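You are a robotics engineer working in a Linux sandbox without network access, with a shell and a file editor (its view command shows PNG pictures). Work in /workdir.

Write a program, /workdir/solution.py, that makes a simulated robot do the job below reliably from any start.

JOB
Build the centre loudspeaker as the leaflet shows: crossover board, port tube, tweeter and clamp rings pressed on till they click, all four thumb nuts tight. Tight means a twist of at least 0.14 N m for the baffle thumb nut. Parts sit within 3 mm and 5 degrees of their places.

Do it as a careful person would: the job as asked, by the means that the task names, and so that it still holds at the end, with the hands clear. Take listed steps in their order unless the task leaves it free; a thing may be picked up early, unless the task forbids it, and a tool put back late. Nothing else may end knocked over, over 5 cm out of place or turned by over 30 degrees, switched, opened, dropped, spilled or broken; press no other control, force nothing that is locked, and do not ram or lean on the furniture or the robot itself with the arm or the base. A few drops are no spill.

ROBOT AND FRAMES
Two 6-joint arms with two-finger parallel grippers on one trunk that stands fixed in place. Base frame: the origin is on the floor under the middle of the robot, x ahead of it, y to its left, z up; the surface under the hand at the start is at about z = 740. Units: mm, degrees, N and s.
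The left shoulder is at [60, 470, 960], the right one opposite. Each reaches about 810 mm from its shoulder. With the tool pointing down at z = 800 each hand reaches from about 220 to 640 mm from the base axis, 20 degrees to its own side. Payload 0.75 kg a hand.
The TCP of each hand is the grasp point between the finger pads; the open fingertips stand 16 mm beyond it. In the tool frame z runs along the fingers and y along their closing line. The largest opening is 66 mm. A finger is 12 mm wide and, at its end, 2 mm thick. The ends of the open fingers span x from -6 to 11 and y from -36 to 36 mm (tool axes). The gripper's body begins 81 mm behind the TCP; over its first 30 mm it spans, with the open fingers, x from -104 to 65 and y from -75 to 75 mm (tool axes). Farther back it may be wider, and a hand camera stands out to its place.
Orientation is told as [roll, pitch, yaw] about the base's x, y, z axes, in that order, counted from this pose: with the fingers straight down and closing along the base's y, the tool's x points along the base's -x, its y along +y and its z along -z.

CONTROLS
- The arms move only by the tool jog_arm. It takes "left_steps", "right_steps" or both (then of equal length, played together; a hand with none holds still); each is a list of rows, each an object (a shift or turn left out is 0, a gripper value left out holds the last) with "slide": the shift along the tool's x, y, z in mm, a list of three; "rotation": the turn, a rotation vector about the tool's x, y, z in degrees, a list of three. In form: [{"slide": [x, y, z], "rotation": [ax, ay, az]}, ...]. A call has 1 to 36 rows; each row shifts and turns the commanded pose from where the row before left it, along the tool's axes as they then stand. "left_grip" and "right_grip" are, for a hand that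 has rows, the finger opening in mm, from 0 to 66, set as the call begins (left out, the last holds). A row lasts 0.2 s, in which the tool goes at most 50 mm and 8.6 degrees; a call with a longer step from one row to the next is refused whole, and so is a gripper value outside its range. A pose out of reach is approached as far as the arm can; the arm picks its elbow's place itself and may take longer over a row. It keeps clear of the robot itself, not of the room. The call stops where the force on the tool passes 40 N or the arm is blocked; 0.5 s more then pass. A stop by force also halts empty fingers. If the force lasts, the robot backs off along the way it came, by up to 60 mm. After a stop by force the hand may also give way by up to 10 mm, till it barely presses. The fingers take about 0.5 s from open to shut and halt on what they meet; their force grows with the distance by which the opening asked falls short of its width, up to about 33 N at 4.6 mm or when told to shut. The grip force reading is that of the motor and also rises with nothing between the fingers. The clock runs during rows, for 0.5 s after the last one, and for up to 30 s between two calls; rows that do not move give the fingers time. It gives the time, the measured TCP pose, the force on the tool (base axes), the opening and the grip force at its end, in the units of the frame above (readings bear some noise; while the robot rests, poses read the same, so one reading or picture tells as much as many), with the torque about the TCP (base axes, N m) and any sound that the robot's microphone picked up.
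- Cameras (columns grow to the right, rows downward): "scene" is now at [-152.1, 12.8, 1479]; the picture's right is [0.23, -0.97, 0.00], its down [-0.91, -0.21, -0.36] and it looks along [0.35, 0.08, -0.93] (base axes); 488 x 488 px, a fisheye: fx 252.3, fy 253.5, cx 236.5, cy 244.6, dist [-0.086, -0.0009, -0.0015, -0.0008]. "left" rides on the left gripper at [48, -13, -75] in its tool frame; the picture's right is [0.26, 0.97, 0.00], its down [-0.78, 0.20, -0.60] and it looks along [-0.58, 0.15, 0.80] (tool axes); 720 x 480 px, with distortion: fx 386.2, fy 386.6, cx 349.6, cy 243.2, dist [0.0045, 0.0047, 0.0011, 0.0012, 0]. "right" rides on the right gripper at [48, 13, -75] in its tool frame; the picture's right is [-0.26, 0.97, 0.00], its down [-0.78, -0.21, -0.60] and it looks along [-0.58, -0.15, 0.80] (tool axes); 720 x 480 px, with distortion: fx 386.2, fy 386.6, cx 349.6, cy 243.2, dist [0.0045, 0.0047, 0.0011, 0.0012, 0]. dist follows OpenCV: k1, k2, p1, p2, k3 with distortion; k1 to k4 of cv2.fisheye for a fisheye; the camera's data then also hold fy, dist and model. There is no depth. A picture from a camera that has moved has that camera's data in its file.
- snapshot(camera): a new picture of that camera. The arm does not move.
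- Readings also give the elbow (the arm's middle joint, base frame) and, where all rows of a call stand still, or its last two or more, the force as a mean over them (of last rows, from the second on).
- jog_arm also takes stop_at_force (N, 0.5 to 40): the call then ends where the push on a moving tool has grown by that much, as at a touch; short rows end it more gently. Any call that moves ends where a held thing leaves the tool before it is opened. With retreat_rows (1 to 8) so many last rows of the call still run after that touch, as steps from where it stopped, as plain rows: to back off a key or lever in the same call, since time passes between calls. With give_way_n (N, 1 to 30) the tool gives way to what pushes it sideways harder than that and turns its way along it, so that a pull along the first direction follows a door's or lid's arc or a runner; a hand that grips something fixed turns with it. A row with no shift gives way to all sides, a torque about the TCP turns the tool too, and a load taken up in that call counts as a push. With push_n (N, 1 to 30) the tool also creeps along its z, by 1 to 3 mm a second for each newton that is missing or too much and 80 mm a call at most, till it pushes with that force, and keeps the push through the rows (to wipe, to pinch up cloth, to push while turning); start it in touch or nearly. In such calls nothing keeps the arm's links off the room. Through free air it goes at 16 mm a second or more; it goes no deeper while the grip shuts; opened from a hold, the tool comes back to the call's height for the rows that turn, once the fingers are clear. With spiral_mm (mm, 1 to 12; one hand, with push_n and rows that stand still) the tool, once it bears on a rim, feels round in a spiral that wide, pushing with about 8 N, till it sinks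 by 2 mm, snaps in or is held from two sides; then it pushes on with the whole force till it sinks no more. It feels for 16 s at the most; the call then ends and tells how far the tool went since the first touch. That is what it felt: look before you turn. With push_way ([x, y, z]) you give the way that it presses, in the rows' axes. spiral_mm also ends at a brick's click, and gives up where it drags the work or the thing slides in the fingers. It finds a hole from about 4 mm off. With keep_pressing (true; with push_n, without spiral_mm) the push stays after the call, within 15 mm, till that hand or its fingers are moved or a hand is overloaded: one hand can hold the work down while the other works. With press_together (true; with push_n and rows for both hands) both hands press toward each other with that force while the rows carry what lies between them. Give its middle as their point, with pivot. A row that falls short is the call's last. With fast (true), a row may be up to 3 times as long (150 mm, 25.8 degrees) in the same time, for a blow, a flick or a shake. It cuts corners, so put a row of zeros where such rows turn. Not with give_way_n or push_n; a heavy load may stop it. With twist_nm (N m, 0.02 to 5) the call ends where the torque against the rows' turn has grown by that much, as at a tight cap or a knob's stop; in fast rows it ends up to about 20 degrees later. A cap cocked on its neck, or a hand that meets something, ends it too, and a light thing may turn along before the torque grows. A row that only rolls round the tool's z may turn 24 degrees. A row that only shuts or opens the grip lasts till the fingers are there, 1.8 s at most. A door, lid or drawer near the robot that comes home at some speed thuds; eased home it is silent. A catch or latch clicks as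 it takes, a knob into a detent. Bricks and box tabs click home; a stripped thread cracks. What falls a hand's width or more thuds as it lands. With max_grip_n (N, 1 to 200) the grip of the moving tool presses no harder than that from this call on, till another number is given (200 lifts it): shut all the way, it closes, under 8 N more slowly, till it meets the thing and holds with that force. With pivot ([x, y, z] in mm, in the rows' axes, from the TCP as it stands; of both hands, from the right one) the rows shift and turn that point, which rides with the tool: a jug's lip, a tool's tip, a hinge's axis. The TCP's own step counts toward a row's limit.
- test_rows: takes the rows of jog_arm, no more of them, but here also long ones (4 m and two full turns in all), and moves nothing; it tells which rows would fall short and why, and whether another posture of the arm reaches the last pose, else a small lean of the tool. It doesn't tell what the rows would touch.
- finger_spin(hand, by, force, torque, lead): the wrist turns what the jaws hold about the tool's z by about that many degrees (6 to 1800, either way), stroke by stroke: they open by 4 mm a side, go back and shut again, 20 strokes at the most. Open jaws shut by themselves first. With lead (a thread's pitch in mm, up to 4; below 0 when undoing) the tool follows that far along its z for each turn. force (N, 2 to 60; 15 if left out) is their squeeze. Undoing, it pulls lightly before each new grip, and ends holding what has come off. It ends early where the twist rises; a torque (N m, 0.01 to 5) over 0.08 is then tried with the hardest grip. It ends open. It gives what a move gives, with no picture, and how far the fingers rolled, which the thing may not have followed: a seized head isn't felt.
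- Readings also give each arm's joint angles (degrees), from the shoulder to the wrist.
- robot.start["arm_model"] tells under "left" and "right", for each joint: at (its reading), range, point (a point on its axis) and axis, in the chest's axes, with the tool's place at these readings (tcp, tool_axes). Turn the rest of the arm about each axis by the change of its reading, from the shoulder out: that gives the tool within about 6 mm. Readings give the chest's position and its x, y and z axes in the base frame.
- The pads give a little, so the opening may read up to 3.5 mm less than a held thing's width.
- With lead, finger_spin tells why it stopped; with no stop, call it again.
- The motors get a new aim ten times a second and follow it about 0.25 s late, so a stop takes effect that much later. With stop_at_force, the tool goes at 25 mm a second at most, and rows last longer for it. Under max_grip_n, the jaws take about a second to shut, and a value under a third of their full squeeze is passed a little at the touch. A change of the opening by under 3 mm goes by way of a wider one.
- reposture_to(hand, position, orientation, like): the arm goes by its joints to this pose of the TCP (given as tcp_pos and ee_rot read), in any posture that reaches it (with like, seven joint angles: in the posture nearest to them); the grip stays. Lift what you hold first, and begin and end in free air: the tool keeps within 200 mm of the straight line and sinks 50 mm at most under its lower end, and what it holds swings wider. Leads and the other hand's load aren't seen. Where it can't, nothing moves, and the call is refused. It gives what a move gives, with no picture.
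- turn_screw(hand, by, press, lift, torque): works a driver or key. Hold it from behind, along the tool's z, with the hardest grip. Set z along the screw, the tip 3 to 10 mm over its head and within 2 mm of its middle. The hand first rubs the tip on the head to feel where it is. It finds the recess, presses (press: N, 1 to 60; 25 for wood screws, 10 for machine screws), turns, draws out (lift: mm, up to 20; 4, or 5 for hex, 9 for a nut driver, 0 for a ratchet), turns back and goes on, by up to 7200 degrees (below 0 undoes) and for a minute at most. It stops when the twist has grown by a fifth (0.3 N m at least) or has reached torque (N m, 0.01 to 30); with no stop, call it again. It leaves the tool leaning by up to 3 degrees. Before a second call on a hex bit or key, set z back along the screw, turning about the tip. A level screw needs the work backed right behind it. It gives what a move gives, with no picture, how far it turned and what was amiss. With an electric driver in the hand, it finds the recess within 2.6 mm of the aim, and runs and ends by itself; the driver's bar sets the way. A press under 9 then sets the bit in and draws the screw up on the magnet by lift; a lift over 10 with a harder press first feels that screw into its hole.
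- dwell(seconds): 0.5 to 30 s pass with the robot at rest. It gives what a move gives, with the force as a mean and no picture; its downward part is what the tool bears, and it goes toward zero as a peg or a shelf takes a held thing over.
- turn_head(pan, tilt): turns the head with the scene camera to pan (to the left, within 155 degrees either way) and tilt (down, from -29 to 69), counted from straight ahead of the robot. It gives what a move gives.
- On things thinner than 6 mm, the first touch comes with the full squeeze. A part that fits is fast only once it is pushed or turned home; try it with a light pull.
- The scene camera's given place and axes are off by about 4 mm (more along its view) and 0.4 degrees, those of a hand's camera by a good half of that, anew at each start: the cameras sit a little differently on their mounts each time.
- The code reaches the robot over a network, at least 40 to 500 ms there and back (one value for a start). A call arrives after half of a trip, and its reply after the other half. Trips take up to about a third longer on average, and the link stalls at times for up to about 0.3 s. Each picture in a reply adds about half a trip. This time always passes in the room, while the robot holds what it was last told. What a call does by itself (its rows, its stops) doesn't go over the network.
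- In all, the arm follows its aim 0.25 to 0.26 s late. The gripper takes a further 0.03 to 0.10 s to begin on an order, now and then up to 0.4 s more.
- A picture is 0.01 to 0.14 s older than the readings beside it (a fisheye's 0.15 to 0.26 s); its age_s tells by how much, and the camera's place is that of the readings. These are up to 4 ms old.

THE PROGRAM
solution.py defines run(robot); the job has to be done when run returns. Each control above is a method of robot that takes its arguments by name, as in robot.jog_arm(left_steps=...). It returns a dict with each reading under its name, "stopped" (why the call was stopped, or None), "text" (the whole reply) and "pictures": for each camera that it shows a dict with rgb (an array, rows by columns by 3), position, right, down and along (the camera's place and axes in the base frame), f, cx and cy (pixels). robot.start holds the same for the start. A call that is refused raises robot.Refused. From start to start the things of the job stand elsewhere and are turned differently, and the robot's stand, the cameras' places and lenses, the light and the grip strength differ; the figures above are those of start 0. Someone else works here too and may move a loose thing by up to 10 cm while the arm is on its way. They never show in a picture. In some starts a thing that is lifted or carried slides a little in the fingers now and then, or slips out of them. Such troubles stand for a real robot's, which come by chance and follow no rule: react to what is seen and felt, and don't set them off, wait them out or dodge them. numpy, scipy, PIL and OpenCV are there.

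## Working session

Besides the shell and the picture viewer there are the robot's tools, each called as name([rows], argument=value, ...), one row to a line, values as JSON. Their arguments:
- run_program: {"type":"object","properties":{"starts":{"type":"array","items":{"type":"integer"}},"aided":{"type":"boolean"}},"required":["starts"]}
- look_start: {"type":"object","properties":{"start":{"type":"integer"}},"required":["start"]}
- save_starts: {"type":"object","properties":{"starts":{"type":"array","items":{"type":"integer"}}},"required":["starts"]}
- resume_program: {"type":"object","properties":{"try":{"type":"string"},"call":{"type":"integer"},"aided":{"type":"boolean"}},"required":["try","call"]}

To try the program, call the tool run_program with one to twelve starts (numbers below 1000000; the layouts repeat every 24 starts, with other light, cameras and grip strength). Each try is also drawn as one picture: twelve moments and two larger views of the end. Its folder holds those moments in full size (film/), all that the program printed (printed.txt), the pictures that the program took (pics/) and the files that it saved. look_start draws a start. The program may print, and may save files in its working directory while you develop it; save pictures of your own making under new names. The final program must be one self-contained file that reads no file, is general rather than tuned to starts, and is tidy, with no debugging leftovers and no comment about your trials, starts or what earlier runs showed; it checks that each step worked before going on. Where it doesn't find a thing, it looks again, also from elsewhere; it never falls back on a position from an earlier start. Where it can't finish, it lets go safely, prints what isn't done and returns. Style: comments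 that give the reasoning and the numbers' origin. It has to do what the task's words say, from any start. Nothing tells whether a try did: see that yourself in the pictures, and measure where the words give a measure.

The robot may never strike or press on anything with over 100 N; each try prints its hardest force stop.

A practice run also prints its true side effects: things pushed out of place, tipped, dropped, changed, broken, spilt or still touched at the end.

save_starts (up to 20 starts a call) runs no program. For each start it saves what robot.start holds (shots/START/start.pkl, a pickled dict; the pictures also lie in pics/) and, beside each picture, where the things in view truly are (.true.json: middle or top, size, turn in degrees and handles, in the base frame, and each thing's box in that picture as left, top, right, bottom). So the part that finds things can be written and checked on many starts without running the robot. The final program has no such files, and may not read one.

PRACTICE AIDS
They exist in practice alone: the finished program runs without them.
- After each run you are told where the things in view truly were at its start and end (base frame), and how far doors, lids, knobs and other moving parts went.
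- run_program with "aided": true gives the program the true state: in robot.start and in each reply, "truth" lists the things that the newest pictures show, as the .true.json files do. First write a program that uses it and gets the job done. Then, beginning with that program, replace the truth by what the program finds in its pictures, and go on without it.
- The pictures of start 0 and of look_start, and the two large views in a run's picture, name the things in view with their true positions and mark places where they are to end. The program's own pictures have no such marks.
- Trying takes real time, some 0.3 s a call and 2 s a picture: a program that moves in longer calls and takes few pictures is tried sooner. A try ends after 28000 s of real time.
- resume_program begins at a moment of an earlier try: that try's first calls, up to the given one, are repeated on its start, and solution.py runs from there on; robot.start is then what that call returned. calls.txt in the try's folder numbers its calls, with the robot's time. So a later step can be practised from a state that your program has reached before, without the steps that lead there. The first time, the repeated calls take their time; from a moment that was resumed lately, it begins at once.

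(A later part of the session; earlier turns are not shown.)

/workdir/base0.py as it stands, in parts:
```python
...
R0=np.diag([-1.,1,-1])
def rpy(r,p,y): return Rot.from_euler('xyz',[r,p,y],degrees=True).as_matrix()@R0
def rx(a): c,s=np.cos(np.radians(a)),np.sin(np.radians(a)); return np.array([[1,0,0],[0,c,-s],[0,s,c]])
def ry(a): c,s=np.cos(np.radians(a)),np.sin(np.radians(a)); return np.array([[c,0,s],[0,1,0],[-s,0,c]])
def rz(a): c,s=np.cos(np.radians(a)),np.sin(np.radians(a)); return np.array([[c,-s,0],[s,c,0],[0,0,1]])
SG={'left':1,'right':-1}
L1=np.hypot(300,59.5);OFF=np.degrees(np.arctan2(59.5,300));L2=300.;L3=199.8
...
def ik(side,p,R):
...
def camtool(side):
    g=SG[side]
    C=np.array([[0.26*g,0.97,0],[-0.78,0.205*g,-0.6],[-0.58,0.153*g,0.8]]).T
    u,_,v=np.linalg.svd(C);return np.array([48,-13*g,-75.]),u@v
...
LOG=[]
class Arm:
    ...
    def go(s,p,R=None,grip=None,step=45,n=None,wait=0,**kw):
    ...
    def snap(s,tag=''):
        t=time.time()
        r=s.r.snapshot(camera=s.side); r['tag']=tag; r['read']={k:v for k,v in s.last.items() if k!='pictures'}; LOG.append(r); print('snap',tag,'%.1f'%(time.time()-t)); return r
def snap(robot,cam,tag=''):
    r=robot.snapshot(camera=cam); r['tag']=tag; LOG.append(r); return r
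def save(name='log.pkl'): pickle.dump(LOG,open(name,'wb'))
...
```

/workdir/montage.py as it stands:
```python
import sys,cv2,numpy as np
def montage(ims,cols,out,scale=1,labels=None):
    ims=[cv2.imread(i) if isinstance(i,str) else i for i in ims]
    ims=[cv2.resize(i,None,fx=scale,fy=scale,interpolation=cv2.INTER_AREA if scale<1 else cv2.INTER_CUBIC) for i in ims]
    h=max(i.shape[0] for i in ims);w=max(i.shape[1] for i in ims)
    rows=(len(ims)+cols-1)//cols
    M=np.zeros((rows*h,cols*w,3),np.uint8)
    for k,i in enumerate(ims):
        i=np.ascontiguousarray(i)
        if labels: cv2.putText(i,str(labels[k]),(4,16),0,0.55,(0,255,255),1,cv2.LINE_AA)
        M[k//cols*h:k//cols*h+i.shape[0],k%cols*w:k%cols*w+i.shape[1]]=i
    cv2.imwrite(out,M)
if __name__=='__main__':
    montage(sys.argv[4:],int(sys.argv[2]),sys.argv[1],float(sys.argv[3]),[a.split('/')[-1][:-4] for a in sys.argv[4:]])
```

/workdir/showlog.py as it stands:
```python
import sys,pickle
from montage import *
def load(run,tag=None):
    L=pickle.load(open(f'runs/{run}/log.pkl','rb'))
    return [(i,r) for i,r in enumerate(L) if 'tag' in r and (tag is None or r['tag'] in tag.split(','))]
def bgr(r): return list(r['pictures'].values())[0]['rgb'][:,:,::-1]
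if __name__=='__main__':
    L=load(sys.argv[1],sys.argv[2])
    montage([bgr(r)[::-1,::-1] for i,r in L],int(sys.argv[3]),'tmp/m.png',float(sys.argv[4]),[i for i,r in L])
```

run_program(starts=[15,12])

```text
start 15: the program ran to its end; ended at 143 s after 73 calls; force stops 0; side effects: none; picture: runs/006_start15/film.png
truly, at the start (base frame, mm): speaker cabinet middle [450.0, 70.0, 788.0], turned -90.0 degrees; window brace middle [449.0, 326.0, 778.0], turned 3.0 degrees; front baffle middle [410.0, 464.0, 762.0], turned 3.0 degrees; felt pad middle [308.0, 319.0, 757.0], turned 3.0 degrees; felt pad middle [382.0, 323.0, 757.0], turned 3.0 degrees; woofer middle [404.0, -147.0, 767.0], turned -138.0 degrees; woofer middle [460.0, -260.0, 767.0], turned 20.0 degrees; crossover board middle [335.0, 162.0, 751.0], turned 70.0 degrees; tweeter middle [330.0, -243.0, 758.0], turned 172.0 degrees; port tube middle [307.0, -427.0, 767.0], turned 77.0 degrees; clamp ring middle [387.0, -448.0, 746.0], turned 78.0 degrees; clamp ring middle [314.0, 8.0, 746.0], turned 129.0 degrees; baffle thumb nut middle [557.0, -39.0, 747.0], turned 134.0 degrees; baffle thumb nut middle [315.0, 94.0, 747.0], turned -15.0 degrees; speaker driver tray middle [420.0, -240.0, 746.0], turned -90.0 degrees; speaker leaflet middle [742.0, 77.0, 873.0], turned -87.0 degrees
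truly, at the end (base frame, mm): speaker cabinet middle [450.0, 70.0, 788.0], turned -90.0 degrees; window brace middle [449.0, 326.0, 778.0], turned 3.0 degrees; front baffle middle [410.0, 464.0, 762.0], turned 3.0 degrees; felt pad middle [308.0, 319.0, 757.0], turned 3.0 degrees; felt pad middle [382.0, 323.0, 757.0], turned 3.0 degrees; woofer middle [404.0, -147.0, 767.0], turned -138.0 degrees; woofer middle [460.0, -260.0, 767.0], turned 20.0 degrees; crossover board middle [335.0, 162.0, 751.0], turned 70.0 degrees; tweeter middle [330.0, -243.0, 758.0], turned 172.0 degrees; port tube middle [307.0, -427.0, 767.0], turned 77.0 degrees; clamp ring middle [387.0, -448.0, 746.0], turned 78.0 degrees; clamp ring middle [314.0, 8.0, 746.0], turned 129.0 degrees; baffle thumb nut middle [557.0, -39.0, 747.0], turned 134.0 degrees; baffle thumb nut middle [315.0, 94.0, 747.0], turned -15.0 degrees; speaker panel tray middle [414.0, 390.0, 749.0], turned -87.0 degrees; speaker driver tray middle [420.0, -240.0, 746.0], turned -90.0 degrees
32.  81.1  4.8 81.3 16.4] dq [ 0.07 -1.01 -0.15 -0.34 -0.54  0.01] tau [ 0.29 -1.94 -1.63  0.07 -0.49 -0.03] err [ 3.3 -2.5  7.8] t 93.5 
dither 1 1 q [46.4 32.  81.1  4.8 81.3 16.4] dq [ 0.08 -0.49  0.16  0.12 -0.04  0.08] tau [-0.18  0.78  2.86 -0.14  1.71  0.03] err [-0.7 -0.7  3.1] t 96.9 
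approach q [46.4 32.  81.1  4.8 81.3 16.4] dq [0.27 1.18 0.88 0.34 0.03 0.13] tau [ 0.15  2.7   1.52  0.05 -0.01  0.  ] err [ -7.    2.8 -12.2] t 98.7 
dither 1 1 q [46.4 32.  81.1  4.8 81.3 16.4] dq [-0.08  0.83  0.32  0.05 -0.44  0.02] tau [-0.73 -0.43 -4.41 -0.13 -2.97 -0.04] err [-0.7  1.4 -7.9] t 102.1 
approach q [46.4 32.  81.1  4.8 81.3 16.4] dq [ 0.1  -1.21  0.09 -0.24 -0.51  0.32] tau [-0.03 -1.9  -1.69 -0.08 -0.54 -0.06] err [ 2.1 -2.1  8.4] t 103.9 
dither 1 2 q [46.4 32.  81.1  4.8 81.3 16.4] dq [-0.09  0.09  0.23  0.09 -0.47 -0.33] tau [-0.38 -0.45 -2.42 -0.16 -1.41  0.01] err [ 0.5  0.1 -2. ] t 109.7 
approach q [46.4 32.  81.1  4.8 81.3 16.4] dq [ 0.17  1.27  0.28  0.44  0.4  -0.03] tau [ 0.03  2.33  1.21  0.04 -0.05  0.02] err [ -5.4   1.6 -10.2] t 111.6 
dither 1 2 q [46.4 32.  81.1  4.8 81.3 16.4] dq [-0.1   0.17 -0.06  0.05 -0.04  0.08] tau [-0.18  1.13  2.36 -0.08  1.2   0.02] err [ 0.6  0.2 -1.1] t 117.4 
approach q [46.4 32.  81.1  4.8 81.3 16.4] dq [-0.08 -0.5  -0.72  0.01 -0.06  0.01] tau [ 0.16 -1.22 -0.45 -0.03  0.08 -0.03] err [ 3.8 -3.1  6.7] t 119.3 
dither 1.5 1 q [46.4 32.  81.1  4.8 81.3 16.4] dq [-0.01  0.35 -0.17  0.18 -0.04  0.05] tau [-0.12  1.02  1.42 -0.16  0.54  0.04] err [-0.  -0.8 -2. ] t 122.7 
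approach q [46.4 32.  81.1  4.8 81.3 16.4] dq [-0.09  1.59  0.1   0.26  0.32  0.02] tau [ 0.2   2.42  1.17  0.12 -0.13  0.02] err [ -3.    2.8 -12. ] t 124.5 
dither 1.5 1 q [46.4 32.  81.1  4.8 81.3 16.4] dq [-0.01  0.77  0.15  0.12 -0.55 -0.1 ] tau [ 0.28 -0.53 -3.12  0.14 -1.96 -0.02] err [-0.3 -0.1 -6.9] t 127.9 
approach q [46.4 32.  81.1  4.8 81.3 16.4] dq [-0.18 -0.7  -0.37  0.12 -0.66 -0.31] tau [-0.   -2.05 -1.55 -0.03 -0.39 -0.  ] err [ 4.4 -3.2  6.3] t 129.7 
dither 1.5 2 q [46.4 32.  81.1  4.8 81.3 16.4] dq [-0.03  0.3   0.04  0.12 -0.17 -0.17] tau [ 0.01  0.49  0.46 -0.09  0.08  0.03] err [-0.1 -0.1 -2.5] t 135.5 
approach q [46.4 32.  81.1  4.8 81.3 16.4] dq [-0.33  1.27  0.78  0.27 -0.15 -0.24] tau [0.21 2.74 1.64 0.13 0.06 0.03] err [ -2.8   5.2 -12.7] t 137.3 
dither 1.5 2 q [46.4 32.  81.1  4.8 81.3 16.4] dq [-0.07  0.28  0.3   0.21 -0.55 -0.15] tau [ 0.09 -0.37 -1.14  0.03 -0.53  0.02] err [-0.2  0.  -3.7] t 143.2

start 12: the program ran to its end; ended at 157 s after 73 calls; force stops 0; side effects: none; picture: runs/006_start12/film.png
truly, at the start (base frame, mm): speaker cabinet middle [450.0, 20.0, 788.0], turned -90.0 degrees; window brace middle [441.0, 286.0, 778.0], turned -2.0 degrees; front baffle middle [414.0, 427.0, 762.0], turned -2.0 degrees; felt pad middle [326.0, 134.0, 751.0], turned -57.0 degrees; felt pad middle [581.0, 132.0, 751.0], turned -54.0 degrees; woofer middle [295.0, 37.0, 761.0], turned 128.0 degrees; woofer middle [362.0, -374.0, 767.0], turned 121.0 degrees; crossover board middle [509.0, 284.0, 757.0], turned -92.0 degrees; tweeter middle [419.0, -289.0, 758.0], turned 31.0 degrees; port tube middle [343.0, -260.0, 773.0], turned -103.0 degrees; clamp ring middle [614.0, -91.0, 746.0], turned 172.0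 degrees; clamp ring middle [507.0, -479.0, 746.0], turned -3.0 degrees; baffle thumb nut middle [552.0, 54.0, 747.0], turned -31.0 degrees; baffle thumb nut middle [595.0, -202.0, 747.0], turned -112.0 degrees; baffle thumb nut middle [575.0, -348.0, 750.0], turned 106.0 degrees; baffle thumb nut middle [279.0, -483.0, 747.0], turned 42.0 degrees
truly, at the end (base frame, mm): speaker cabinet middle [450.0, 20.0, 788.0], turned -90.0 degrees; window brace middle [441.0, 286.0, 778.0], turned -2.0 degrees; front baffle middle [414.0, 427.0, 762.0], turned -2.0 degrees; felt pad middle [326.0, 134.0, 751.0], turned -57.0 degrees; felt pad middle [581.0, 132.0, 751.0], turned -54.0 degrees; woofer middle [295.0, 37.0, 761.0], turned 128.0 degrees; woofer middle [362.0, -374.0, 767.0], turned 121.0 degrees; crossover board middle [509.0, 284.0, 757.0], turned -92.0 degrees; tweeter middle [419.0, -289.0, 758.0], turned 31.0 degrees; port tube middle [343.0, -260.0, 773.0], turned -103.0 degrees; clamp ring middle [614.0, -91.0, 746.0], turned 172.0 degrees; clamp ring middle [507.0, -479.0, 746.0], turned -3.0 degrees; baffle thumb nut middle [552.0, 54.0, 747.0], turned -31.0 degrees; baffle thumb nut middle [595.0, -202.0, 747.0], turned -112.0 degrees; baffle thumb nut middle [575.0, -348.0, 750.0], turned 106.0 degrees; baffle thumb nut middle [279.0, -483.0, 747.0], turned 42.0 degrees
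ach q [46.4 32.  81.1  4.8 81.3 16.4] dq [-0.12 -1.38  0.59 -0.21 -1.04 -0.22] tau [-0.13 -1.71 -1.78 -0.09 -0.72 -0.03] err [ 2.9 -0.6  7.3] t 104.5 
dither 1 1 q [46.4 32.  81.1  4.8 81.3 16.4] dq [ 0.17 -0.53 -0.05  0.08  0.02  0.2 ] tau [ 0.42 -0.41  0.89  0.13  0.88  0.02] err [-0.4 -1.8  4.3] t 108.2 
approach q [46.4 32.  81.1  4.8 81.3 16.4] dq [0.49 1.68 0.15 0.33 0.15 0.55] tau [0.02 3.06 2.2  0.01 0.27 0.04] err [ -6.4  -0.3 -13.1] t 110.2 
dither 1 1 q [46.4 32.  81.1  4.8 81.3 16.4] dq [ 0.07  1.17  0.2  -0.   -0.33 -0.14] tau [ 0.22  1.07 -0.63  0.24 -1.13  0.06] err [-1.6  1.  -9.9] t 113.8 
approach q [46.4 32.  81.1  4.8 81.3 16.4] dq [-0.02 -1.38  0.42 -0.23 -0.67 -0.11] tau [-0.04 -1.1  -0.41 -0.16  0.05 -0.04] err [ 2.1 -0.8  8.2] t 115.8 
dither 1 2 q [46.4 32.  81.1  4.8 81.3 16.4] dq [-0.15 -0.08  0.08  0.06 -0.03 -0.15] tau [-0.01  0.03  0.84 -0.14  0.65 -0.04] err [0.6 0.7 0.3] t 121.8 
approach q [46.4 32.  81.1  4.8 81.3 16.4] dq [ 0.11  1.9  -0.07  0.25  0.39  0.11] tau [ 0.35  2.99  1.7   0.15 -0.02  0.02] err [ -4.    1.7 -13.7] t 123.8 
dither 1 2 q [46.4 32.  81.1  4.8 81.3 16.4] dq [ 0.07  0.03  0.33 -0.02 -0.16  0.04] tau [ 0.49  1.79  3.81 -0.    1.8  -0.  ] err [-1.2  0.6 -1.7] t 129.7 
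approach q [46.4 32.  81.1  4.8 81.3 16.4] dq [-0.02 -0.58 -0.57 -0.17 -0.6  -0.11] tau [-0.03 -1.79 -1.89 -0.06 -0.73 -0.05] err [ 4.7 -3.8  6.2] t 131.7 
dither 1.5 1 q [46.4 32.  81.1  4.8 81.3 16.4] dq [-0.03  0.2   0.51  0.17 -0.36  0.08] tau [-0.33  0.55 -0.26 -0.08 -0.48 -0.02] err [-1.5  1.1 -3.8] t 135.3 
approach q [46.4 32.  81.1  4.8 81.3 16.4] dq [0.3  1.4  0.68 0.28 0.13 0.16] tau [0.1  2.58 1.59 0.06 0.06 0.03] err [ -6.8   2.5 -13. ] t 137.3 
dither 1.5 1 q [46.4 32.  81.1  4.8 81.3 16.4] dq [ 0.03  0.47 -0.18  0.03  0.11  0.01] tau [ 0.2   0.8   0.39 -0.01 -0.28 -0.05] err [-0.3 -0.2 -2.7] t 140.9 
approach q [46.4 32.  81.1  4.8 81.3 16.4] dq [-0.09 -0.87 -0.2  -0.1  -0.49 -0.09] tau [-0.51 -1.53 -1.3  -0.26 -0.24 -0.02] err [ 3.6 -2.2  7. ] t 143.0 
dither 1.5 2 q [46.4 32.  81.1  4.8 81.3 16.4] dq [ 0.1   0.01  0.18  0.16 -0.46  0.05] tau [ 0.07 -1.63 -3.34  0.14 -1.55  0.03] err [-0.5 -1.3 -1.1] t 149.0 
approach q [46.4 32.  81.1  4.8 81.3 16.4] dq [ 0.04  1.76  0.46  0.56  0.02 -0.04] tau [ 0.03  2.65  1.52  0.02 -0.01  0.04] err [ -5.3   2.4 -14.9] t 151.1 
dither 1.5 2 q [46.4 32.  81.1  4.8 81.3 16.4] dq [-0.12  0.01  0.49  0.2  -0.47 -0.19] tau [ 0.33  1.69  3.83 -0.13  1.87 -0.03] err [-0.5  0.9 -2.4] t 157.1
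```

```bash
cd /workdir; head -50 runs/006_start15/printed.txt | sed 's/ q \[[^]]*\]//' | cut -c1-150
```

```text
left cmd [420. 150. 930.] err [ -0.6  -1.9 -10.8] [0.7 1.1 0.4] dq [ 0.14  1.61 -0.55  0.18  0.23  0.5 ] F [13.2, -11.6, 0.0] gap 66.1 stop None t 1.5
still dq [ 0.06  1.56 -0.36  0.28  0.07  0.29] tau [ 0.19 -0.7  -4.41  0.02 -2.95  0.04] err [ -0.6  -1.4 -11.3] t 2.5 
still dq [ 0.05  1.54 -0.35  0.28  0.08  0.28] tau [-0.09 -0.21 -3.99 -0.09 -2.91  0.  ] err [ -0.6  -1.3 -11.2] t 3.5 
still dq [ 0.03  1.51 -0.31  0.28  0.08  0.27] tau [ 0.1   0.11 -3.41 -0.06 -2.59 -0.03] err [ -0.6  -1.1 -11.1] t 4.5 
dwell dq [ 0.01  1.33 -0.12  0.26 -0.04  0.24] tau [ 0.29 -0.04 -3.16  0.09 -2.36  0.03] err [ -0.7  -0.6 -10.6] t 8.3 
dwell dq [-0.    1.21 -0.01  0.24 -0.12  0.34] tau [ 0.04  0.38 -2.16 -0.04 -1.77  0.02] err [ -0.7  -0.4 -10.1] t 12.1 
dwell dq [-0.06  1.2  -0.08  0.34 -0.07  0.26] tau [-0.1   0.12 -2.16 -0.08 -1.68  0.01] err [-0.5 -0.4 -9.7] t 15.9 
step+1 dq [-0.32  0.71 -0.39  0.3  -0.22 -0.28] tau [-0.28 -0.84 -3.08 -0.2  -2.22 -0.02] err [ 2.8 -0.2 -4. ] t 16.9 
step+1 dq [-0.22  0.3  -0.45  0.06 -0.28 -0.22] tau [-0.35 -0.57 -1.79 -0.25 -1.28 -0.01] err [ 3.3 -0.8 -0.3] t 17.9 
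step+1 dq [-0.21 -0.03 -0.41  0.2  -0.29 -0.33] tau [-0.23 -1.51 -2.57 -0.15 -1.47 -0.02] err [ 2.9 -1.3  2.2] t 19.0 
step+1 dq [-0.2  -0.43 -0.23 -0.07 -0.38 -0.35] tau [-0.09 -1.51 -1.86 -0.08 -0.88 -0.04] err [ 3.3 -0.6  4.5] t 20.0 
step+1 dq [-0.17 -0.78  0.21  0.08 -0.57 -0.15] tau [-0.58 -1.03  0.   -0.28  0.3  -0.04] err [ 2.  -0.3  5.1] t 21.0 
step+1 dq [-0.14 -0.78 -0.1   0.09 -0.33 -0.41] tau [-0.19 -0.8   0.43 -0.16  0.54 -0.05] err [ 2.3 -1.1  6.6] t 22.1 
step+1 dq [-0.08 -1.06  0.11 -0.05 -0.5   0.07] tau [ 0.06 -1.2  -0.87 -0.08 -0.27 -0.06] err [ 2.2 -1.   7.7] t 23.1 
step+1 dq [-0.14 -0.99 -0.24 -0.06 -0.18 -0.07] tau [ 0.01 -1.5  -1.43 -0.05 -0.55 -0.03] err [ 3.1 -1.2  8.8] t 24.1 
step+1 dq [-0.09 -0.91 -0.13 -0.01 -0.24 -0.14] tau [ 0.05 -0.93  0.23 -0.14  0.43 -0.07] err [ 2.4 -1.3  7.5] t 25.2 
step+1 dq [-0.17 -0.78 -0.26 -0.   -0.2  -0.34] tau [ 0.23 -1.23 -0.42  0.01  0.11 -0.02] err [ 3.2 -1.3  7. ] t 26.2 
step+1 dq [-0.27 -0.99 -0.24  0.14 -0.23 -0.16] tau [-0.31 -2.18 -1.81 -0.19 -0.52 -0.04] err [ 3.6 -1.4  8.5] t 27.2 
step+1 dq [-0.19 -0.89 -0.38  0.19 -0.26 -0.21] tau [-0.08 -1.92 -1.62 -0.07 -0.36 -0.06] err [ 3.6 -2.6  8.2] t 28.2 
still dq [ 0.01 -0.83 -0.33  0.17 -0.27 -0.03] tau [ 0.19 -1.28 -0.65  0.09 -0.01 -0.04] err [ 2.3 -3.3  7.5] t 29.6 
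still dq [ 0.   -0.83 -0.17  0.2  -0.33 -0.05] tau [-0.09 -1.59 -0.8   0.02  0.1  -0.  ] err [ 1.8 -2.9  6.8] t 32.4 
step-1 dq [ 0.21 -0.42  0.19  0.42 -0.05  0.28] tau [0.09 0.05 1.38 0.07 1.25 0.01] err [-2.3 -1.9  2.6] t 33.4 
step-1 dq [ 0.16  0.03 -0.19  0.56  0.33 -0.25] tau [0.8  1.62 3.73 0.3  2.   0.01] err [-2.3 -2.1  0.9] t 34.5 
step-1 dq [ 0.16  0.43  0.11  0.42  0.35 -0.14] tau [0.13 1.94 2.69 0.09 1.23 0.06] err [-3.6 -0.2 -3.5] t 35.5 
step-1 dq [ 0.11  0.81 -0.1   0.31  0.58  0.03] tau [0.34 2.18 2.78 0.21 1.07 0.06] err [-3.1  0.4 -5.5] t 36.5 
step-1 dq [0.11 1.15 0.   0.5  0.47 0.09] tau [0.36 2.02 1.99 0.2  0.72 0.05] err [-4.   0.3 -8.8] t 37.6 
step-1 dq [0.06 1.4  0.36 0.59 0.21 0.1 ] tau [-0.4   2.13  0.64 -0.11 -0.34  0.01] err [ -4.8   1.1 -12.6] t 38.7 
step-1 dq [ 0.02  1.33  0.63  0.43  0.02 -0.3 ] tau [ 0.03  2.5   1.28  0.05 -0.24  0.03] err [ -4.5   2.1 -13.5] t 39.7 
step-1 dq [-0.04  1.41  0.27  0.47  0.24 -0.16] tau [ 0.17  2.72  1.68  0.14 -0.17  0.03] err [ -3.5   1.5 -12.6] t 40.7 
step-1 dq [-0.1   1.39  0.35  0.57  0.31 -0.13] tau [-0.09  2.5   1.01  0.01 -0.23  0.05] err [ -3.8   2.  -12.9] t 41.7 
step-1 dq [-0.09  1.44  0.06  0.64  0.51 -0.03] tau [0.37 2.96 1.93 0.22 0.07 0.08] err [ -3.3   1.1 -12. ] t 42.7 
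step-1 dq [-0.06  1.1   0.4   0.55  0.27 -0.39] tau [ 0.49  1.71 -0.08  0.29 -0.67  0.02] err [ -3.6   1.5 -11.1] t 43.8 
step-1 dq [-0.01  1.15  0.65  0.33  0.27 -0.19] tau [0.01 2.67 1.72 0.11 0.12 0.05] err [ -4.3   2.4 -12.9] t 44.8 
still dq [-0.05  1.17  0.46  0.31  0.35 -0.23] tau [-0.1   2.3   0.87 -0.02 -0.28  0.03] err [ -3.5   2.3 -12.1] t 46.2 
still dq [-0.15  1.06  0.39  0.37  0.32 -0.24] tau [ 0.29  1.89 -0.26  0.05 -0.97 -0.03] err [ -2.7   2.4 -10.8] t 49.2 
step+1 dq [-0.42  0.7  -0.11  0.17 -0.07 -0.65] tau [-0.37 -0.87 -3.53 -0.24 -2.49 -0.06] err [ 2.2  2.  -5.4] t 50.3 
step+1 dq [-0.32  0.26 -0.01  0.33 -0.44 -0.29] tau [ 0.16 -0.91 -3.22 -0.01 -2.27 -0.02] err [ 2.1  0.2 -2.2] t 51.3 
step+1 dq [-0.29 -0.17 -0.02  0.25 -0.34 -0.42] tau [-0.16 -1.13 -2.54 -0.17 -1.52 -0.06] err [2.1 0.2 1.5] t 52.3 
step+1 dq [-0.08 -0.55  0.06  0.1  -0.38 -0.17] tau [ 0.33 -1.14 -0.7   0.2  -0.18 -0.01] err [ 1.3 -0.8  4.1] t 53.3 
step+1 dq [-0.06 -0.91 -0.21  0.04 -0.11 -0.21] tau [-0.41 -1.38 -0.97 -0.28 -0.29 -0.05] err [ 1.9 -1.3  8.3] t 54.4 
step+1 dq [-0.05 -0.91 -0.26 -0.01 -0.23  0.11] tau [-0.15 -1.6  -1.43 -0.11 -0.49 -0.01] err [ 2.4 -1.8  8.4] t 55.5 
step+1 dq [-0.12 -0.89 -0.34  0.03 -0.24 -0.07] tau [-0.1  -1.84 -1.56 -0.15 -0.4  -0.06] err [ 3.1 -1.8  8.5] t 56.6 
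step+1 dq [-0.2  -0.76 -0.41  0.04 -0.15 -0.25] tau [-0.47 -0.64  0.1  -0.29  0.2  -0.04] err [ 3.6 -1.5  7.8] t 57.6 
step+1 dq [-0.15 -0.89 -0.43  0.06  0.03 -0.29] tau [-0.07 -1.6  -1.21 -0.09 -0.34 -0.05] err [ 3.  -1.6  8.9] t 58.6 
step+1 dq [-0.21 -1.08 -0.02  0.04 -0.25 -0.48] tau [-0.18 -1.4  -1.37 -0.19 -0.38 -0.09] err [ 2.8 -0.7  8.3] t 59.6 
step+1 dq [-0.22 -1.14 -0.01  0.08 -0.5  -0.21] tau [ 0.07 -2.02 -1.62  0.04 -0.46 -0.02] err [ 3.4 -1.4  8.5] t 60.6 
step+1 dq [-0.27 -0.96 -0.27  0.16 -0.19 -0.48] tau [-0.24 -0.54  0.36 -0.31  0.34 -0.04] err [ 3.6 -1.6  8.3] t 61.6 
still dq [-0.27 -0.89 -0.25  0.21 -0.09 -0.5 ] tau [ 0.5  -0.41  0.71  0.06  0.54 -0.05] err [ 3.1 -1.3  7.8] t 63.1 
still dq [-0.24 -0.84 -0.26  0.25 -0.03 -0.48] tau [ 0.2  -0.38  0.72 -0.04  0.56 -0.04] err [ 2.7 -1.4  7.5] t 65.9 
approach dq [-0.41 -1.06 -0.46  0.14 -0.   -0.4 ] tau [-0.3  -1.65 -1.39 -0.19 -0.46 -0.06] err [ 4.8 -1.2 10. ] t 67.7 
```

```bash
cd /workdir; python3 -c "
from base0 import *
L=pickle.load(open(f'runs/006_start15/log.pkl','rb'))
side='left'
for r in L[7:36]:
    q=ik(side,np.array(r[side+'_tcp_pos']),rpy(*r[side+'_ee_rot']));qc=ik(side,*r['cmd'])
    qr=np.array(r[side+'_joint angles'])[[0,1,3,4,5,6]]
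    g=1;e=np.array([60,470,960])+rz(-q[0])@ry(q[1]+OFF)@[0,0,L1]
    print(r['note'],qr,(qr-qc).round(2),(qr-q).round(2),(r['left_elbow']-e).round(1),r['left_force'],r['left_moment'])
L=pickle.load(open(f'runs/005_start15/log.pkl','rb'))
for r in L[:40]:
  if 'read' in r:
    d=r['read'];side=list(r['pictures'])[0];pic=r['pictures'][side];Rt=rpy(*d[side+'_ee_rot']);C=np.array([pic['right'],pic['down'],pic['along']]).T
    print((Rt.T@(pic['position']-d[side+'_tcp_pos'])).round(1),Rot.from_matrix(Rt.T@C@camtool(side)[1].T).as_rotvec(degrees=True).round(2))
"

```

```text
dwell [41.6 28.3 76.3  0.3 76.5 11.9] [-0.03  1.13 -0.01  0.3  -0.02  0.27] [ 0.03 -0.07  0.07 -0.04  0.04  0.01] [ 2.8  0.8 -1. ] [6.9, -5.9, -0.7] [0.13, 0.07, 0.01]
step+1 [41.7 28.3 76.3  0.7 76.7 11.8] [-0.33  0.73 -0.41  0.3  -0.22 -0.23] [-0.01  0.02 -0.01  0.    0.    0.05] [ 0.4 -0.8  0.8] [7.7, -6.1, 0.4] [-0.1, -0.26, -0.02]
step+1 [42.2 28.3 76.6  0.9 77.1 12.1] [-0.23  0.33 -0.51  0.1  -0.22 -0.33] [-0.01  0.03 -0.06  0.04  0.06 -0.11] [-0.6 -1.2  2.4] [4.5, -3.1, 0.3] [-0.05, -0.23, -0.01]
step+1 [42.7 28.3 77.1  1.4 77.4 12.5] [-0.13 -0.07 -0.41  0.2  -0.32 -0.33] [ 0.07 -0.04 -0.   -0.   -0.03 -0.01] [ 0.4 -1.   1.6] [4.9, -3.9, 2.1] [-0.11, -0.23, -0.02]
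step+1 [43.  28.3 77.7  1.6 77.8 12.8] [-0.23 -0.47 -0.21  0.   -0.32 -0.43] [-0.04 -0.04  0.02  0.07  0.06 -0.08] [-2.2 -2.2  0.6] [2.7, -2.2, 2.4] [-0.12, -0.19, -0.04]
step+1 [43.5 28.3 78.6  2.1 78.  13.4] [-0.13 -0.87  0.29  0.1  -0.52 -0.23] [ 0.03 -0.09  0.08  0.02  0.05 -0.08] [2.2 1.  0.6] [-1.1, 2.9, 1.9] [-0.18, -0.22, -0.03]
step+1 [43.9 28.8 78.7  2.5 78.6 13.6] [-0.13 -0.77 -0.01  0.1  -0.32 -0.43] [ 0.01  0.01  0.09  0.01  0.   -0.02] [0.6 0.8 1. ] [-2.4, 3.1, 1.6] [-0.16, -0.22, -0.04]
step+1 [44.3 28.9 79.2  2.8 78.8 14.4] [-0.13 -1.07  0.09  0.   -0.52 -0.03] [-0.05 -0.01 -0.01  0.05 -0.03 -0.11] [-1.8 -1.9 -0.2] [0.2, -0.2, 2.0] [-0.12, -0.25, -0.06]
step+1 [44.7 29.3 79.4  3.2 79.5 14.7] [-0.13 -1.07 -0.11  0.   -0.22 -0.13] [ 0.   -0.08  0.13  0.06 -0.04 -0.07] [-0.7 -0.  -0.1] [1.3, -1.3, 2.5] [-0.12, -0.24, -0.03]
step+1 [45.1 29.8 79.8  3.6 79.9 15. ] [-0.13 -0.97 -0.11 -0.   -0.22 -0.23] [-0.04 -0.06  0.02  0.01  0.02 -0.09] [-0.7 -0.3 -3. ] [-2.3, 2.5, 1.9] [-0.14, -0.29, -0.07]
step+1 [45.5 30.5 80.   4.  80.4 15.2] [-0.13 -0.67 -0.31  0.   -0.12 -0.43] [ 0.04  0.11 -0.04  0.    0.08 -0.1 ] [ 2.6 -2.5 -0.2] [-1.3, 0.7, 2.4] [-0.12, -0.25, -0.02]
step+1 [45.8 30.5 80.5  4.5 80.7 15.8] [-0.23 -1.07 -0.21  0.1  -0.22 -0.23] [ 0.03 -0.08  0.03 -0.04  0.01 -0.07] [ 1.5 -1.5  0.9] [1.8, -0.8, 3.9] [-0.15, -0.3, -0.04]
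step+1 [46.3 31.1 80.7  5.  81.1 16.2] [-0.13 -0.87 -0.41  0.2  -0.22 -0.23] [ 0.06  0.02 -0.03  0.01  0.04 -0.02] [-0.9 -0.8  1.1] [1.6, -1.3, 3.7] [-0.05, -0.14, -0.07]
still [46.4 31.2 80.8  5.  81.1 16.4] [-0.03 -0.77 -0.31  0.2  -0.22 -0.03] [-0.04  0.06  0.02  0.03  0.05 -0.  ] [-0.6 -0.2  1.3] [-0.6, 0.1, 2.5] [-0.15, -0.16, -0.02]
still [46.4 31.2 80.8  5.  81.1 16.4] [-0.03 -0.77 -0.31  0.2  -0.22 -0.03] [-0.04  0.06 -0.14 -0.    0.11  0.01] [ 2.7 -1.1 -0.1] [-0.1, 0.4, 3.4] [-0.09, -0.08, 0.01]
step-1 [46.3 31.2 80.8  4.8 80.9 16.3] [ 0.27 -0.37  0.09  0.4  -0.02  0.27] [ 0.06  0.05 -0.09 -0.02  0.03 -0.02] [1.6 2.  0.6] [-3.2, 3.3, 1.4] [0.16, 0.26, 0.0]
step-1 [45.8 31.2 80.1  4.5 80.9 15.4] [ 0.17  0.03 -0.21  0.5   0.38 -0.23] [ 0.01  0.   -0.02 -0.06  0.05  0.01] [ 1.3  1.9 -2.1] [-8.8, 6.9, -1.9] [-0.12, 0.0, 0.04]
step-1 [45.4 31.2 80.   4.  80.6 15.1] [ 0.17  0.43  0.09  0.4   0.48 -0.13] [ 0.   -0.   -0.02 -0.02  0.13  0.01] [ 1.  -0.2  0.9] [-4.4, 4.1, -2.9] [0.06, 0.19, 0.07]
step-1 [45.  31.2 79.4  3.5 80.4 14.9] [ 0.17  0.83 -0.11  0.3   0.68  0.07] [ 0.06  0.02 -0.01 -0.01  0.1   0.04] [ 0.  -1.9 -1. ] [-4.9, 3.8, -3.8] [-0.07, 0.08, 0.08]
step-1 [44.5 31.2 79.1  3.3 79.9 14.5] [ 0.07  1.23 -0.01  0.5   0.58  0.07] [-0.04  0.08 -0.01  0.    0.11 -0.02] [ 1.  -0.7  0.6] [-2.7, 1.5, -3.4] [0.13, 0.23, 0.05]
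step-1 [44.1 31.  79.   3.  79.3 14.1] [0.07 1.43 0.29 0.6  0.38 0.07] [ 0.01  0.03 -0.07  0.01  0.17 -0.03] [-0.2 -1.1 -0.8] [2.4, -1.2, -4.4] [0.16, 0.28, 0.01]
step-1 [43.6 30.6 78.8  2.5 78.7 13.3] [-0.03  1.43  0.49  0.5   0.18 -0.33] [-0.05  0.1  -0.13  0.07  0.16 -0.03] [ 0.8 -1.7 -0.3] [0.2, -0.4, -5.5] [-0.04, 0.04, 0.04]
step-1 [43.2 30.2 78.2  2.1 78.4 13. ] [-0.03  1.43  0.29  0.5   0.28 -0.23] [ 0.01  0.02  0.02  0.03  0.04 -0.08] [-1.4 -0.4 -3.7] [-1.0, 0.3, -6.2] [-0.2, -0.1, 0.05]
step-1 [42.8 29.7 77.9  1.8 78.  12.7] [-0.03  1.33  0.39  0.6   0.28 -0.13] [ 0.07 -0.07  0.04  0.03 -0.04 -0.  ] [-0.7 -3.9  0.8] [1.6, -1.4, -5.0] [0.17, 0.24, 0.05]
step-1 [42.3 29.4 77.2  1.5 77.8 12.4] [-0.13  1.43  0.09  0.7   0.48 -0.03] [-0.04 -0.01  0.03  0.06 -0.03 -0.  ] [-1.7  0.9  0.6] [-1.3, -0.1, -6.2] [-0.04, 0.02, 0.08]
step-1 [41.9 28.7 77.1  1.  77.3 11.6] [-0.13  1.13  0.39  0.6   0.38 -0.43] [-0.07  0.03 -0.01  0.05  0.1  -0.04] [2.7 0.6 0.4] [2.8, -4.0, -3.4] [0.15, 0.29, 0.02]
step-1 [41.6 28.4 76.9  0.4 76.9 11.4] [-0.03  1.23  0.59  0.4   0.38 -0.23] [-0.03  0.08 -0.06  0.07  0.11 -0.04] [ 0.7 -0.6 -0.6] [-0.4, 0.2, -5.4] [-0.01, 0.11, 0.05]
still [41.6 28.4 76.8  0.3 76.9 11.3] [-0.03  1.23  0.49  0.3   0.38 -0.33] [ 0.02  0.06  0.03 -0.01  0.03 -0.1 ] [1.5 1.5 0.8] [1.8, -1.4, -4.6] [0.13, 0.16, 0.03]
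still [41.5 28.3 76.7  0.4 76.8 11.3] [-0.13  1.13  0.39  0.4   0.28 -0.33] [ 0.02  0.07  0.    0.03 -0.04 -0.09] [1.6 0.9 0.4] [4.0, -4.3, -4.0] [0.19, 0.13, -0.03]
[ 47.3 -12.2 -73.3] [0.02 0.05 0.04]
[ 46.7 -12.1 -73.6] [0.09 0.05 0.08]
[ 46.7 -12.4 -74.2] [0.08 0.09 0.14]
[ 47.4 -11.8 -73.8] [0.02 0.05 0.04]
[ 47.5 -11.6 -74.4] [0.08 0.05 0.1 ]
[ 48.3 -11.8 -74.5] [0.06 0.12 0.08]
[ 48.1 -12.  -74.1] [0.07 0.11 0.07]
[ 46.7 -12.8 -74. ] [0.08 0.1  0.05]
[ 46.8 -13.1 -73.7] [0.05 0.09 0.03]
[ 46.7 -12.4 -74. ] [0.1  0.14 0.02]
[ 46.9 -13.5 -74. ] [0.09 0.08 0.07]
[ 47.1 -11.7 -74.3] [-0.01  0.13  0.04]
[ 47.6 -12.3 -73.5] [0.1  0.13 0.07]
[ 46.5 -12.4 -73.5] [0.02 0.12 0.08]
[ 47.  -13.8 -74.1] [0.08 0.09 0.05]
[ 47.2 -11.8 -74. ] [-0.    0.09  0.07]
```

```bash
cd /workdir; python3 -c "
from showlog import *
L=dict(load('005_start15'))
a=bgr(L[12])[0:240,0:320][::-1,::-1]
b=bgr(L[10])[60:300,150:470][::-1,::-1]
c=bgr(L[16])[0:240,380:700][::-1,::-1]
d=bgr(L[62])[0:240,180:500][::-1,::-1]
montage([a,b,c,d],2,'tmp/m.png',2.6)
"

```

```text
(no output)
```

View /workdir/tmp/m.png

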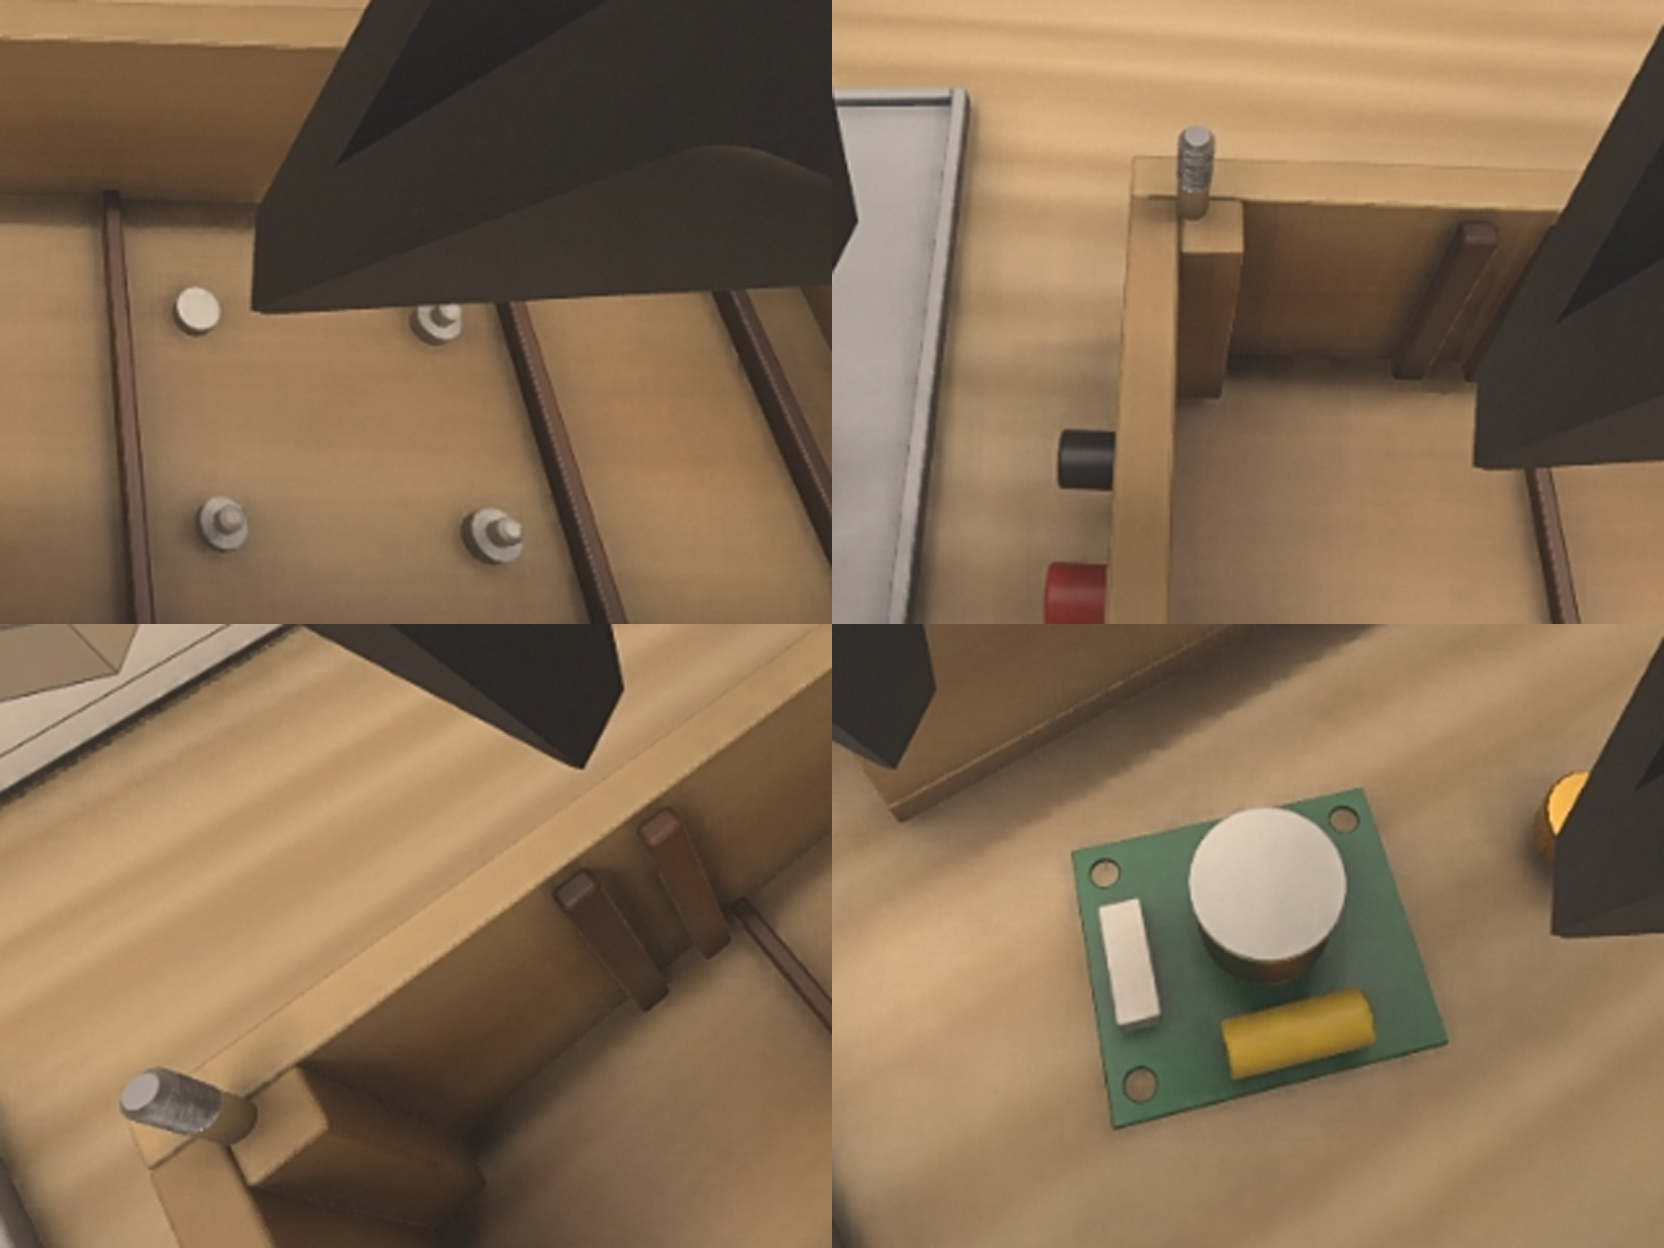

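```bash
cd /workdir; cat > t2.py <<'E'
from showlog import *
from base0 import *
from scipy.optimize import least_squares
L=dict(load('005_start15'))
off={10:(0,0),12:(648,0),14:(1296,0),16:(0,432),18:(648,432),20:(1296,432),22:(0,864),24:(648,864)}
obs={18:dict(smp=(848,721),smm=(1091,713),cmp=(831,767),flat=(939,595),p1m=(990,595),p2p=(941,553),p2m=(987,553),bmp=(868,807),bmm=(1068,800),r1p=(884,645),r2p=(884,619),r1m=(1052,641),r2m=(1049,618)),
20:dict(spp=(1555,490),spm=(1679,488),cpp=(1545,507),cpm=(1689,506),flat=(1593,709),p1m=(1652,708),p2p=(1594,649),p2m=(1647,647),r2p=(1524,808),r2m=(1733,798),r1p=(1517,853),r1m=(1741,841)),
12:dict(flat=(1076,323),p2p=(1160,327),p1m=(1084,397),p2m=(1178,400),smm=(712,425),r1p=(925,237),r2p=(955,238)),
14:dict(smp=(1562,207),smm=(1731,382),flat=(1750,187),p2p=(1789,154),cmp=(1537,234),r1p=(1646,181),r2p=(1668,165)),
16:dict(smp=(68,809),spp=(494,510),flat=(372,709),p2p=(419,667),p1m=(419,753),r1p=(218,739),r2p=(247,718),cpp=(483,526)),
10:dict(smp=(351,210),cmp=(329,217),flat=(578,330),p1m=(604,408),r1p=(448,243)),
22:dict(smp=(441,1100),smm=(234,1233),cmm=(212,1240),r1p=(521,1229),r2p=(560,1273)),
24:dict(smp=(968,1012),r1p=(1019,1101),r2p=(1036,1123),r1m=(866,1190),r2m=(880,1220))}
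names='H sx sy x1 x2 py pz r1 r2 ry rz'.split();d0=[78,136,46,0,48,20,15,-90,-75,44,70]
def pts(d):
    H,sx,sy,x1,x2,py,pz,r1,r2,ry_,rz_=d;P={}
    for a,i in (('p',1),('m',-1)):
        for b,j in (('p',1),('m',-1)):
            P['s'+a+b]=(i*sx,j*sy,96);P['c'+a+b]=(i*145,j*55,H);P['b'+a+b]=(i*145,j*55,0)
        P['p1'+a]=(x1,i*py,pz);P['p2'+a]=(x2,i*py,pz);P['r1'+a]=(r1,i*ry_,rz_);P['r2'+a]=(r2,i*ry_,rz_)
    P['flat']=P['p1p'];return P
keys=list(obs)
def res(x):
    P=pts(x[:11]);out=[]
    for n,k in enumerate(keys):
        p=L[k]['pictures']['left'];e=x[11+6*n:17+6*n]
        C=Rot.from_rotvec(e[3:],degrees=True).as_matrix()@np.array([p['right'],p['down'],p['along']]).T
        for nm,uv in obs[k].items():
            X=rz(-90)@P[nm]+[450,70,740];c=C.T@(X-p['position']-e[:3])
            u=719.5-(uv[0]-off[k][0]+.5)/.9;v=479.5-(uv[1]-off[k][1]+.5)/.9
            out+=[p['cx']+p['f']*c[0]/c[2]-u,p['cy']+p['fy']*c[1]/c[2]-v]
        out+=list(e*0.05)
    return np.array(out)
s=least_squares(res,np.r_[d0,np.zeros(6*len(keys))],loss='soft_l1')
print(dict(zip(names,s.x[:11].round(1).tolist())));print(np.abs(s.fun).max(),s.fun.std())
for n,k in enumerate(keys): print(k,s.x[11+6*n:17+6*n].round(1),L[k]['read']['left_joint angles'])
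E
python3 t2.py
```

```text
{'H': 74.5, 'sx': 134.9, 'sy': 44.5, 'x1': 3.7, 'x2': 53.3, 'py': 19.8, 'pz': 16.3, 'r1': -83.2, 'r2': -67.0, 'ry': 44.1, 'rz': 70.7}
5.466556515800534 0.958903715127046
18 [-1.2  8.7  4.4  0.4  0.8  2.5] [34.6, 29.6, 0.0, 83.2, 0.4, 68.4, -75.5]
20 [0.  7.9 4.3 0.7 1.  2.6] [42.4, 38.8, 0.0, 64.1, 0.4, 76.7, -67.6]
12 [2.6 4.1 3.5 1.4 0.7 2.7] [42.6, 38.2, 0.0, 65.7, 0.7, 75.5, 27.4]
14 [1.3 7.2 5.3 0.6 1.3 2.7] [34.7, 29.8, 0.0, 83.0, 0.4, 68.7, -25.4]
16 [2.7 8.8 2.9 0.  1.2 2.4] [42.5, 38.8, 0.0, 63.9, 0.4, 77.1, -17.5]
10 [3.  5.9 4.7 0.7 1.3 2.8] [34.5, 27.6, 0.0, 84.2, 0.7, 68.1, 19.5]
22 [0.3 7.5 2.9 1.  0.  2.3] [35.1, 29.6, 0.0, 83.1, 0.6, 68.4, 74.4]
24 [2.3 5.8 2.9 1.4 0.7 2.4] [42.6, 38.6, 0.0, 63.7, 0.6, 77.1, 82.3]
```

```bash
cd /workdir; cat base0.py > solution.py; cat >> solution.py <<'E'
import io,contextlib
def run(robot):
    buf=io.StringIO()
    with contextlib.redirect_stdout(buf): body(robot)
    open('out.txt','w').write(buf.getvalue())
def body(robot):
    LOG.append(robot.start)
    T=robot.start['truth']
    def get(n): return [t for t in T if n in t['name']]
    arms=[Arm(robot,'left'),Arm(robot,'right')]
    cab=np.array(get('cabinet')[0]['centre'])
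    def park(A): A.go([300,560*SG[A.side],1060],rpy(0,0,0))
    for A in arms: park(A)
    robot.turn_head(pan=0,tilt=48); snap(robot,'scene','scene')
    rng=np.random.default_rng(int(cab[0]))
    for A in arms:
        g=SG[A.side]
        for p,r in (([320,470,1040],(0,8,-15)),([480,440,1040],(0,5,-15)),([320,270,1040],(0,8,-15)),([300,90,1040],(0,8,-15)),([450,170,1020],(0,0,-25)),([610,260,980],(0,0,-80))):
            R=rpy(r[0]*g,r[1],r[2]*g)
            if p[0]>600: R=ry(-15)@R
            if A.go([p[0],p[1]*g,p[2]],R,wait=2): A.snap('survey')
        n=0
        while n<14:
            p=np.array([rng.uniform(260,620),g*rng.uniform(-50,420),rng.uniform(900,1020)])
            tgt=cab+[rng.normal()*30,rng.normal()*50,0]
            d=tgt-p
            yaw=np.degrees(np.arctan2(d[1],d[0]))-15*g+rng.normal()*8
            el=np.degrees(np.arctan2(np.hypot(*d[:2]),-d[2]))
            R=rz(yaw)@ry(-np.clip(el-25,-10,35))@rx(rng.normal()*10)@R0
            q=ik(A.side,p,R)
            if q is None or q[2]<40 or abs(q[5])>150 or not 20<q[4]<120 or np.linalg.norm(d)>380 or abs(q[3])>80 or abs(q[5]-ik(A.side,A.p,A.R)[5])>140: continue
            mid=[ik(A.side,A.p+(p-A.p)*t,A.R@Rot.from_rotvec(t*Rot.from_matrix(A.R.T@R).as_rotvec()).as_matrix()) for t in (.25,.5,.75)]
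            if any(m is None or m[2]<35 or m[4]<15 for m in mid): continue
            A.go(p,R,wait=2); A.snap('cal'); n+=1
            if n==14:
                for d in ([0,0,10],[0,0,20],[0,0,-10],[0,0,-20],[10,0,0],[-10,0,0],[0,10,0],[0,-10,0],[0,0,0]):
                    if A.go(A.p+d,wait=2): A.snap('cal2')
        A.go([300,200*g,1000],rpy(0,0,0))
        for gap in (50,35,20,8,0,66):
            A.go(A.p,grip=gap,wait=3); A.snap('finger')
        park(A)
    save()
E
```

```text
(no output)
```

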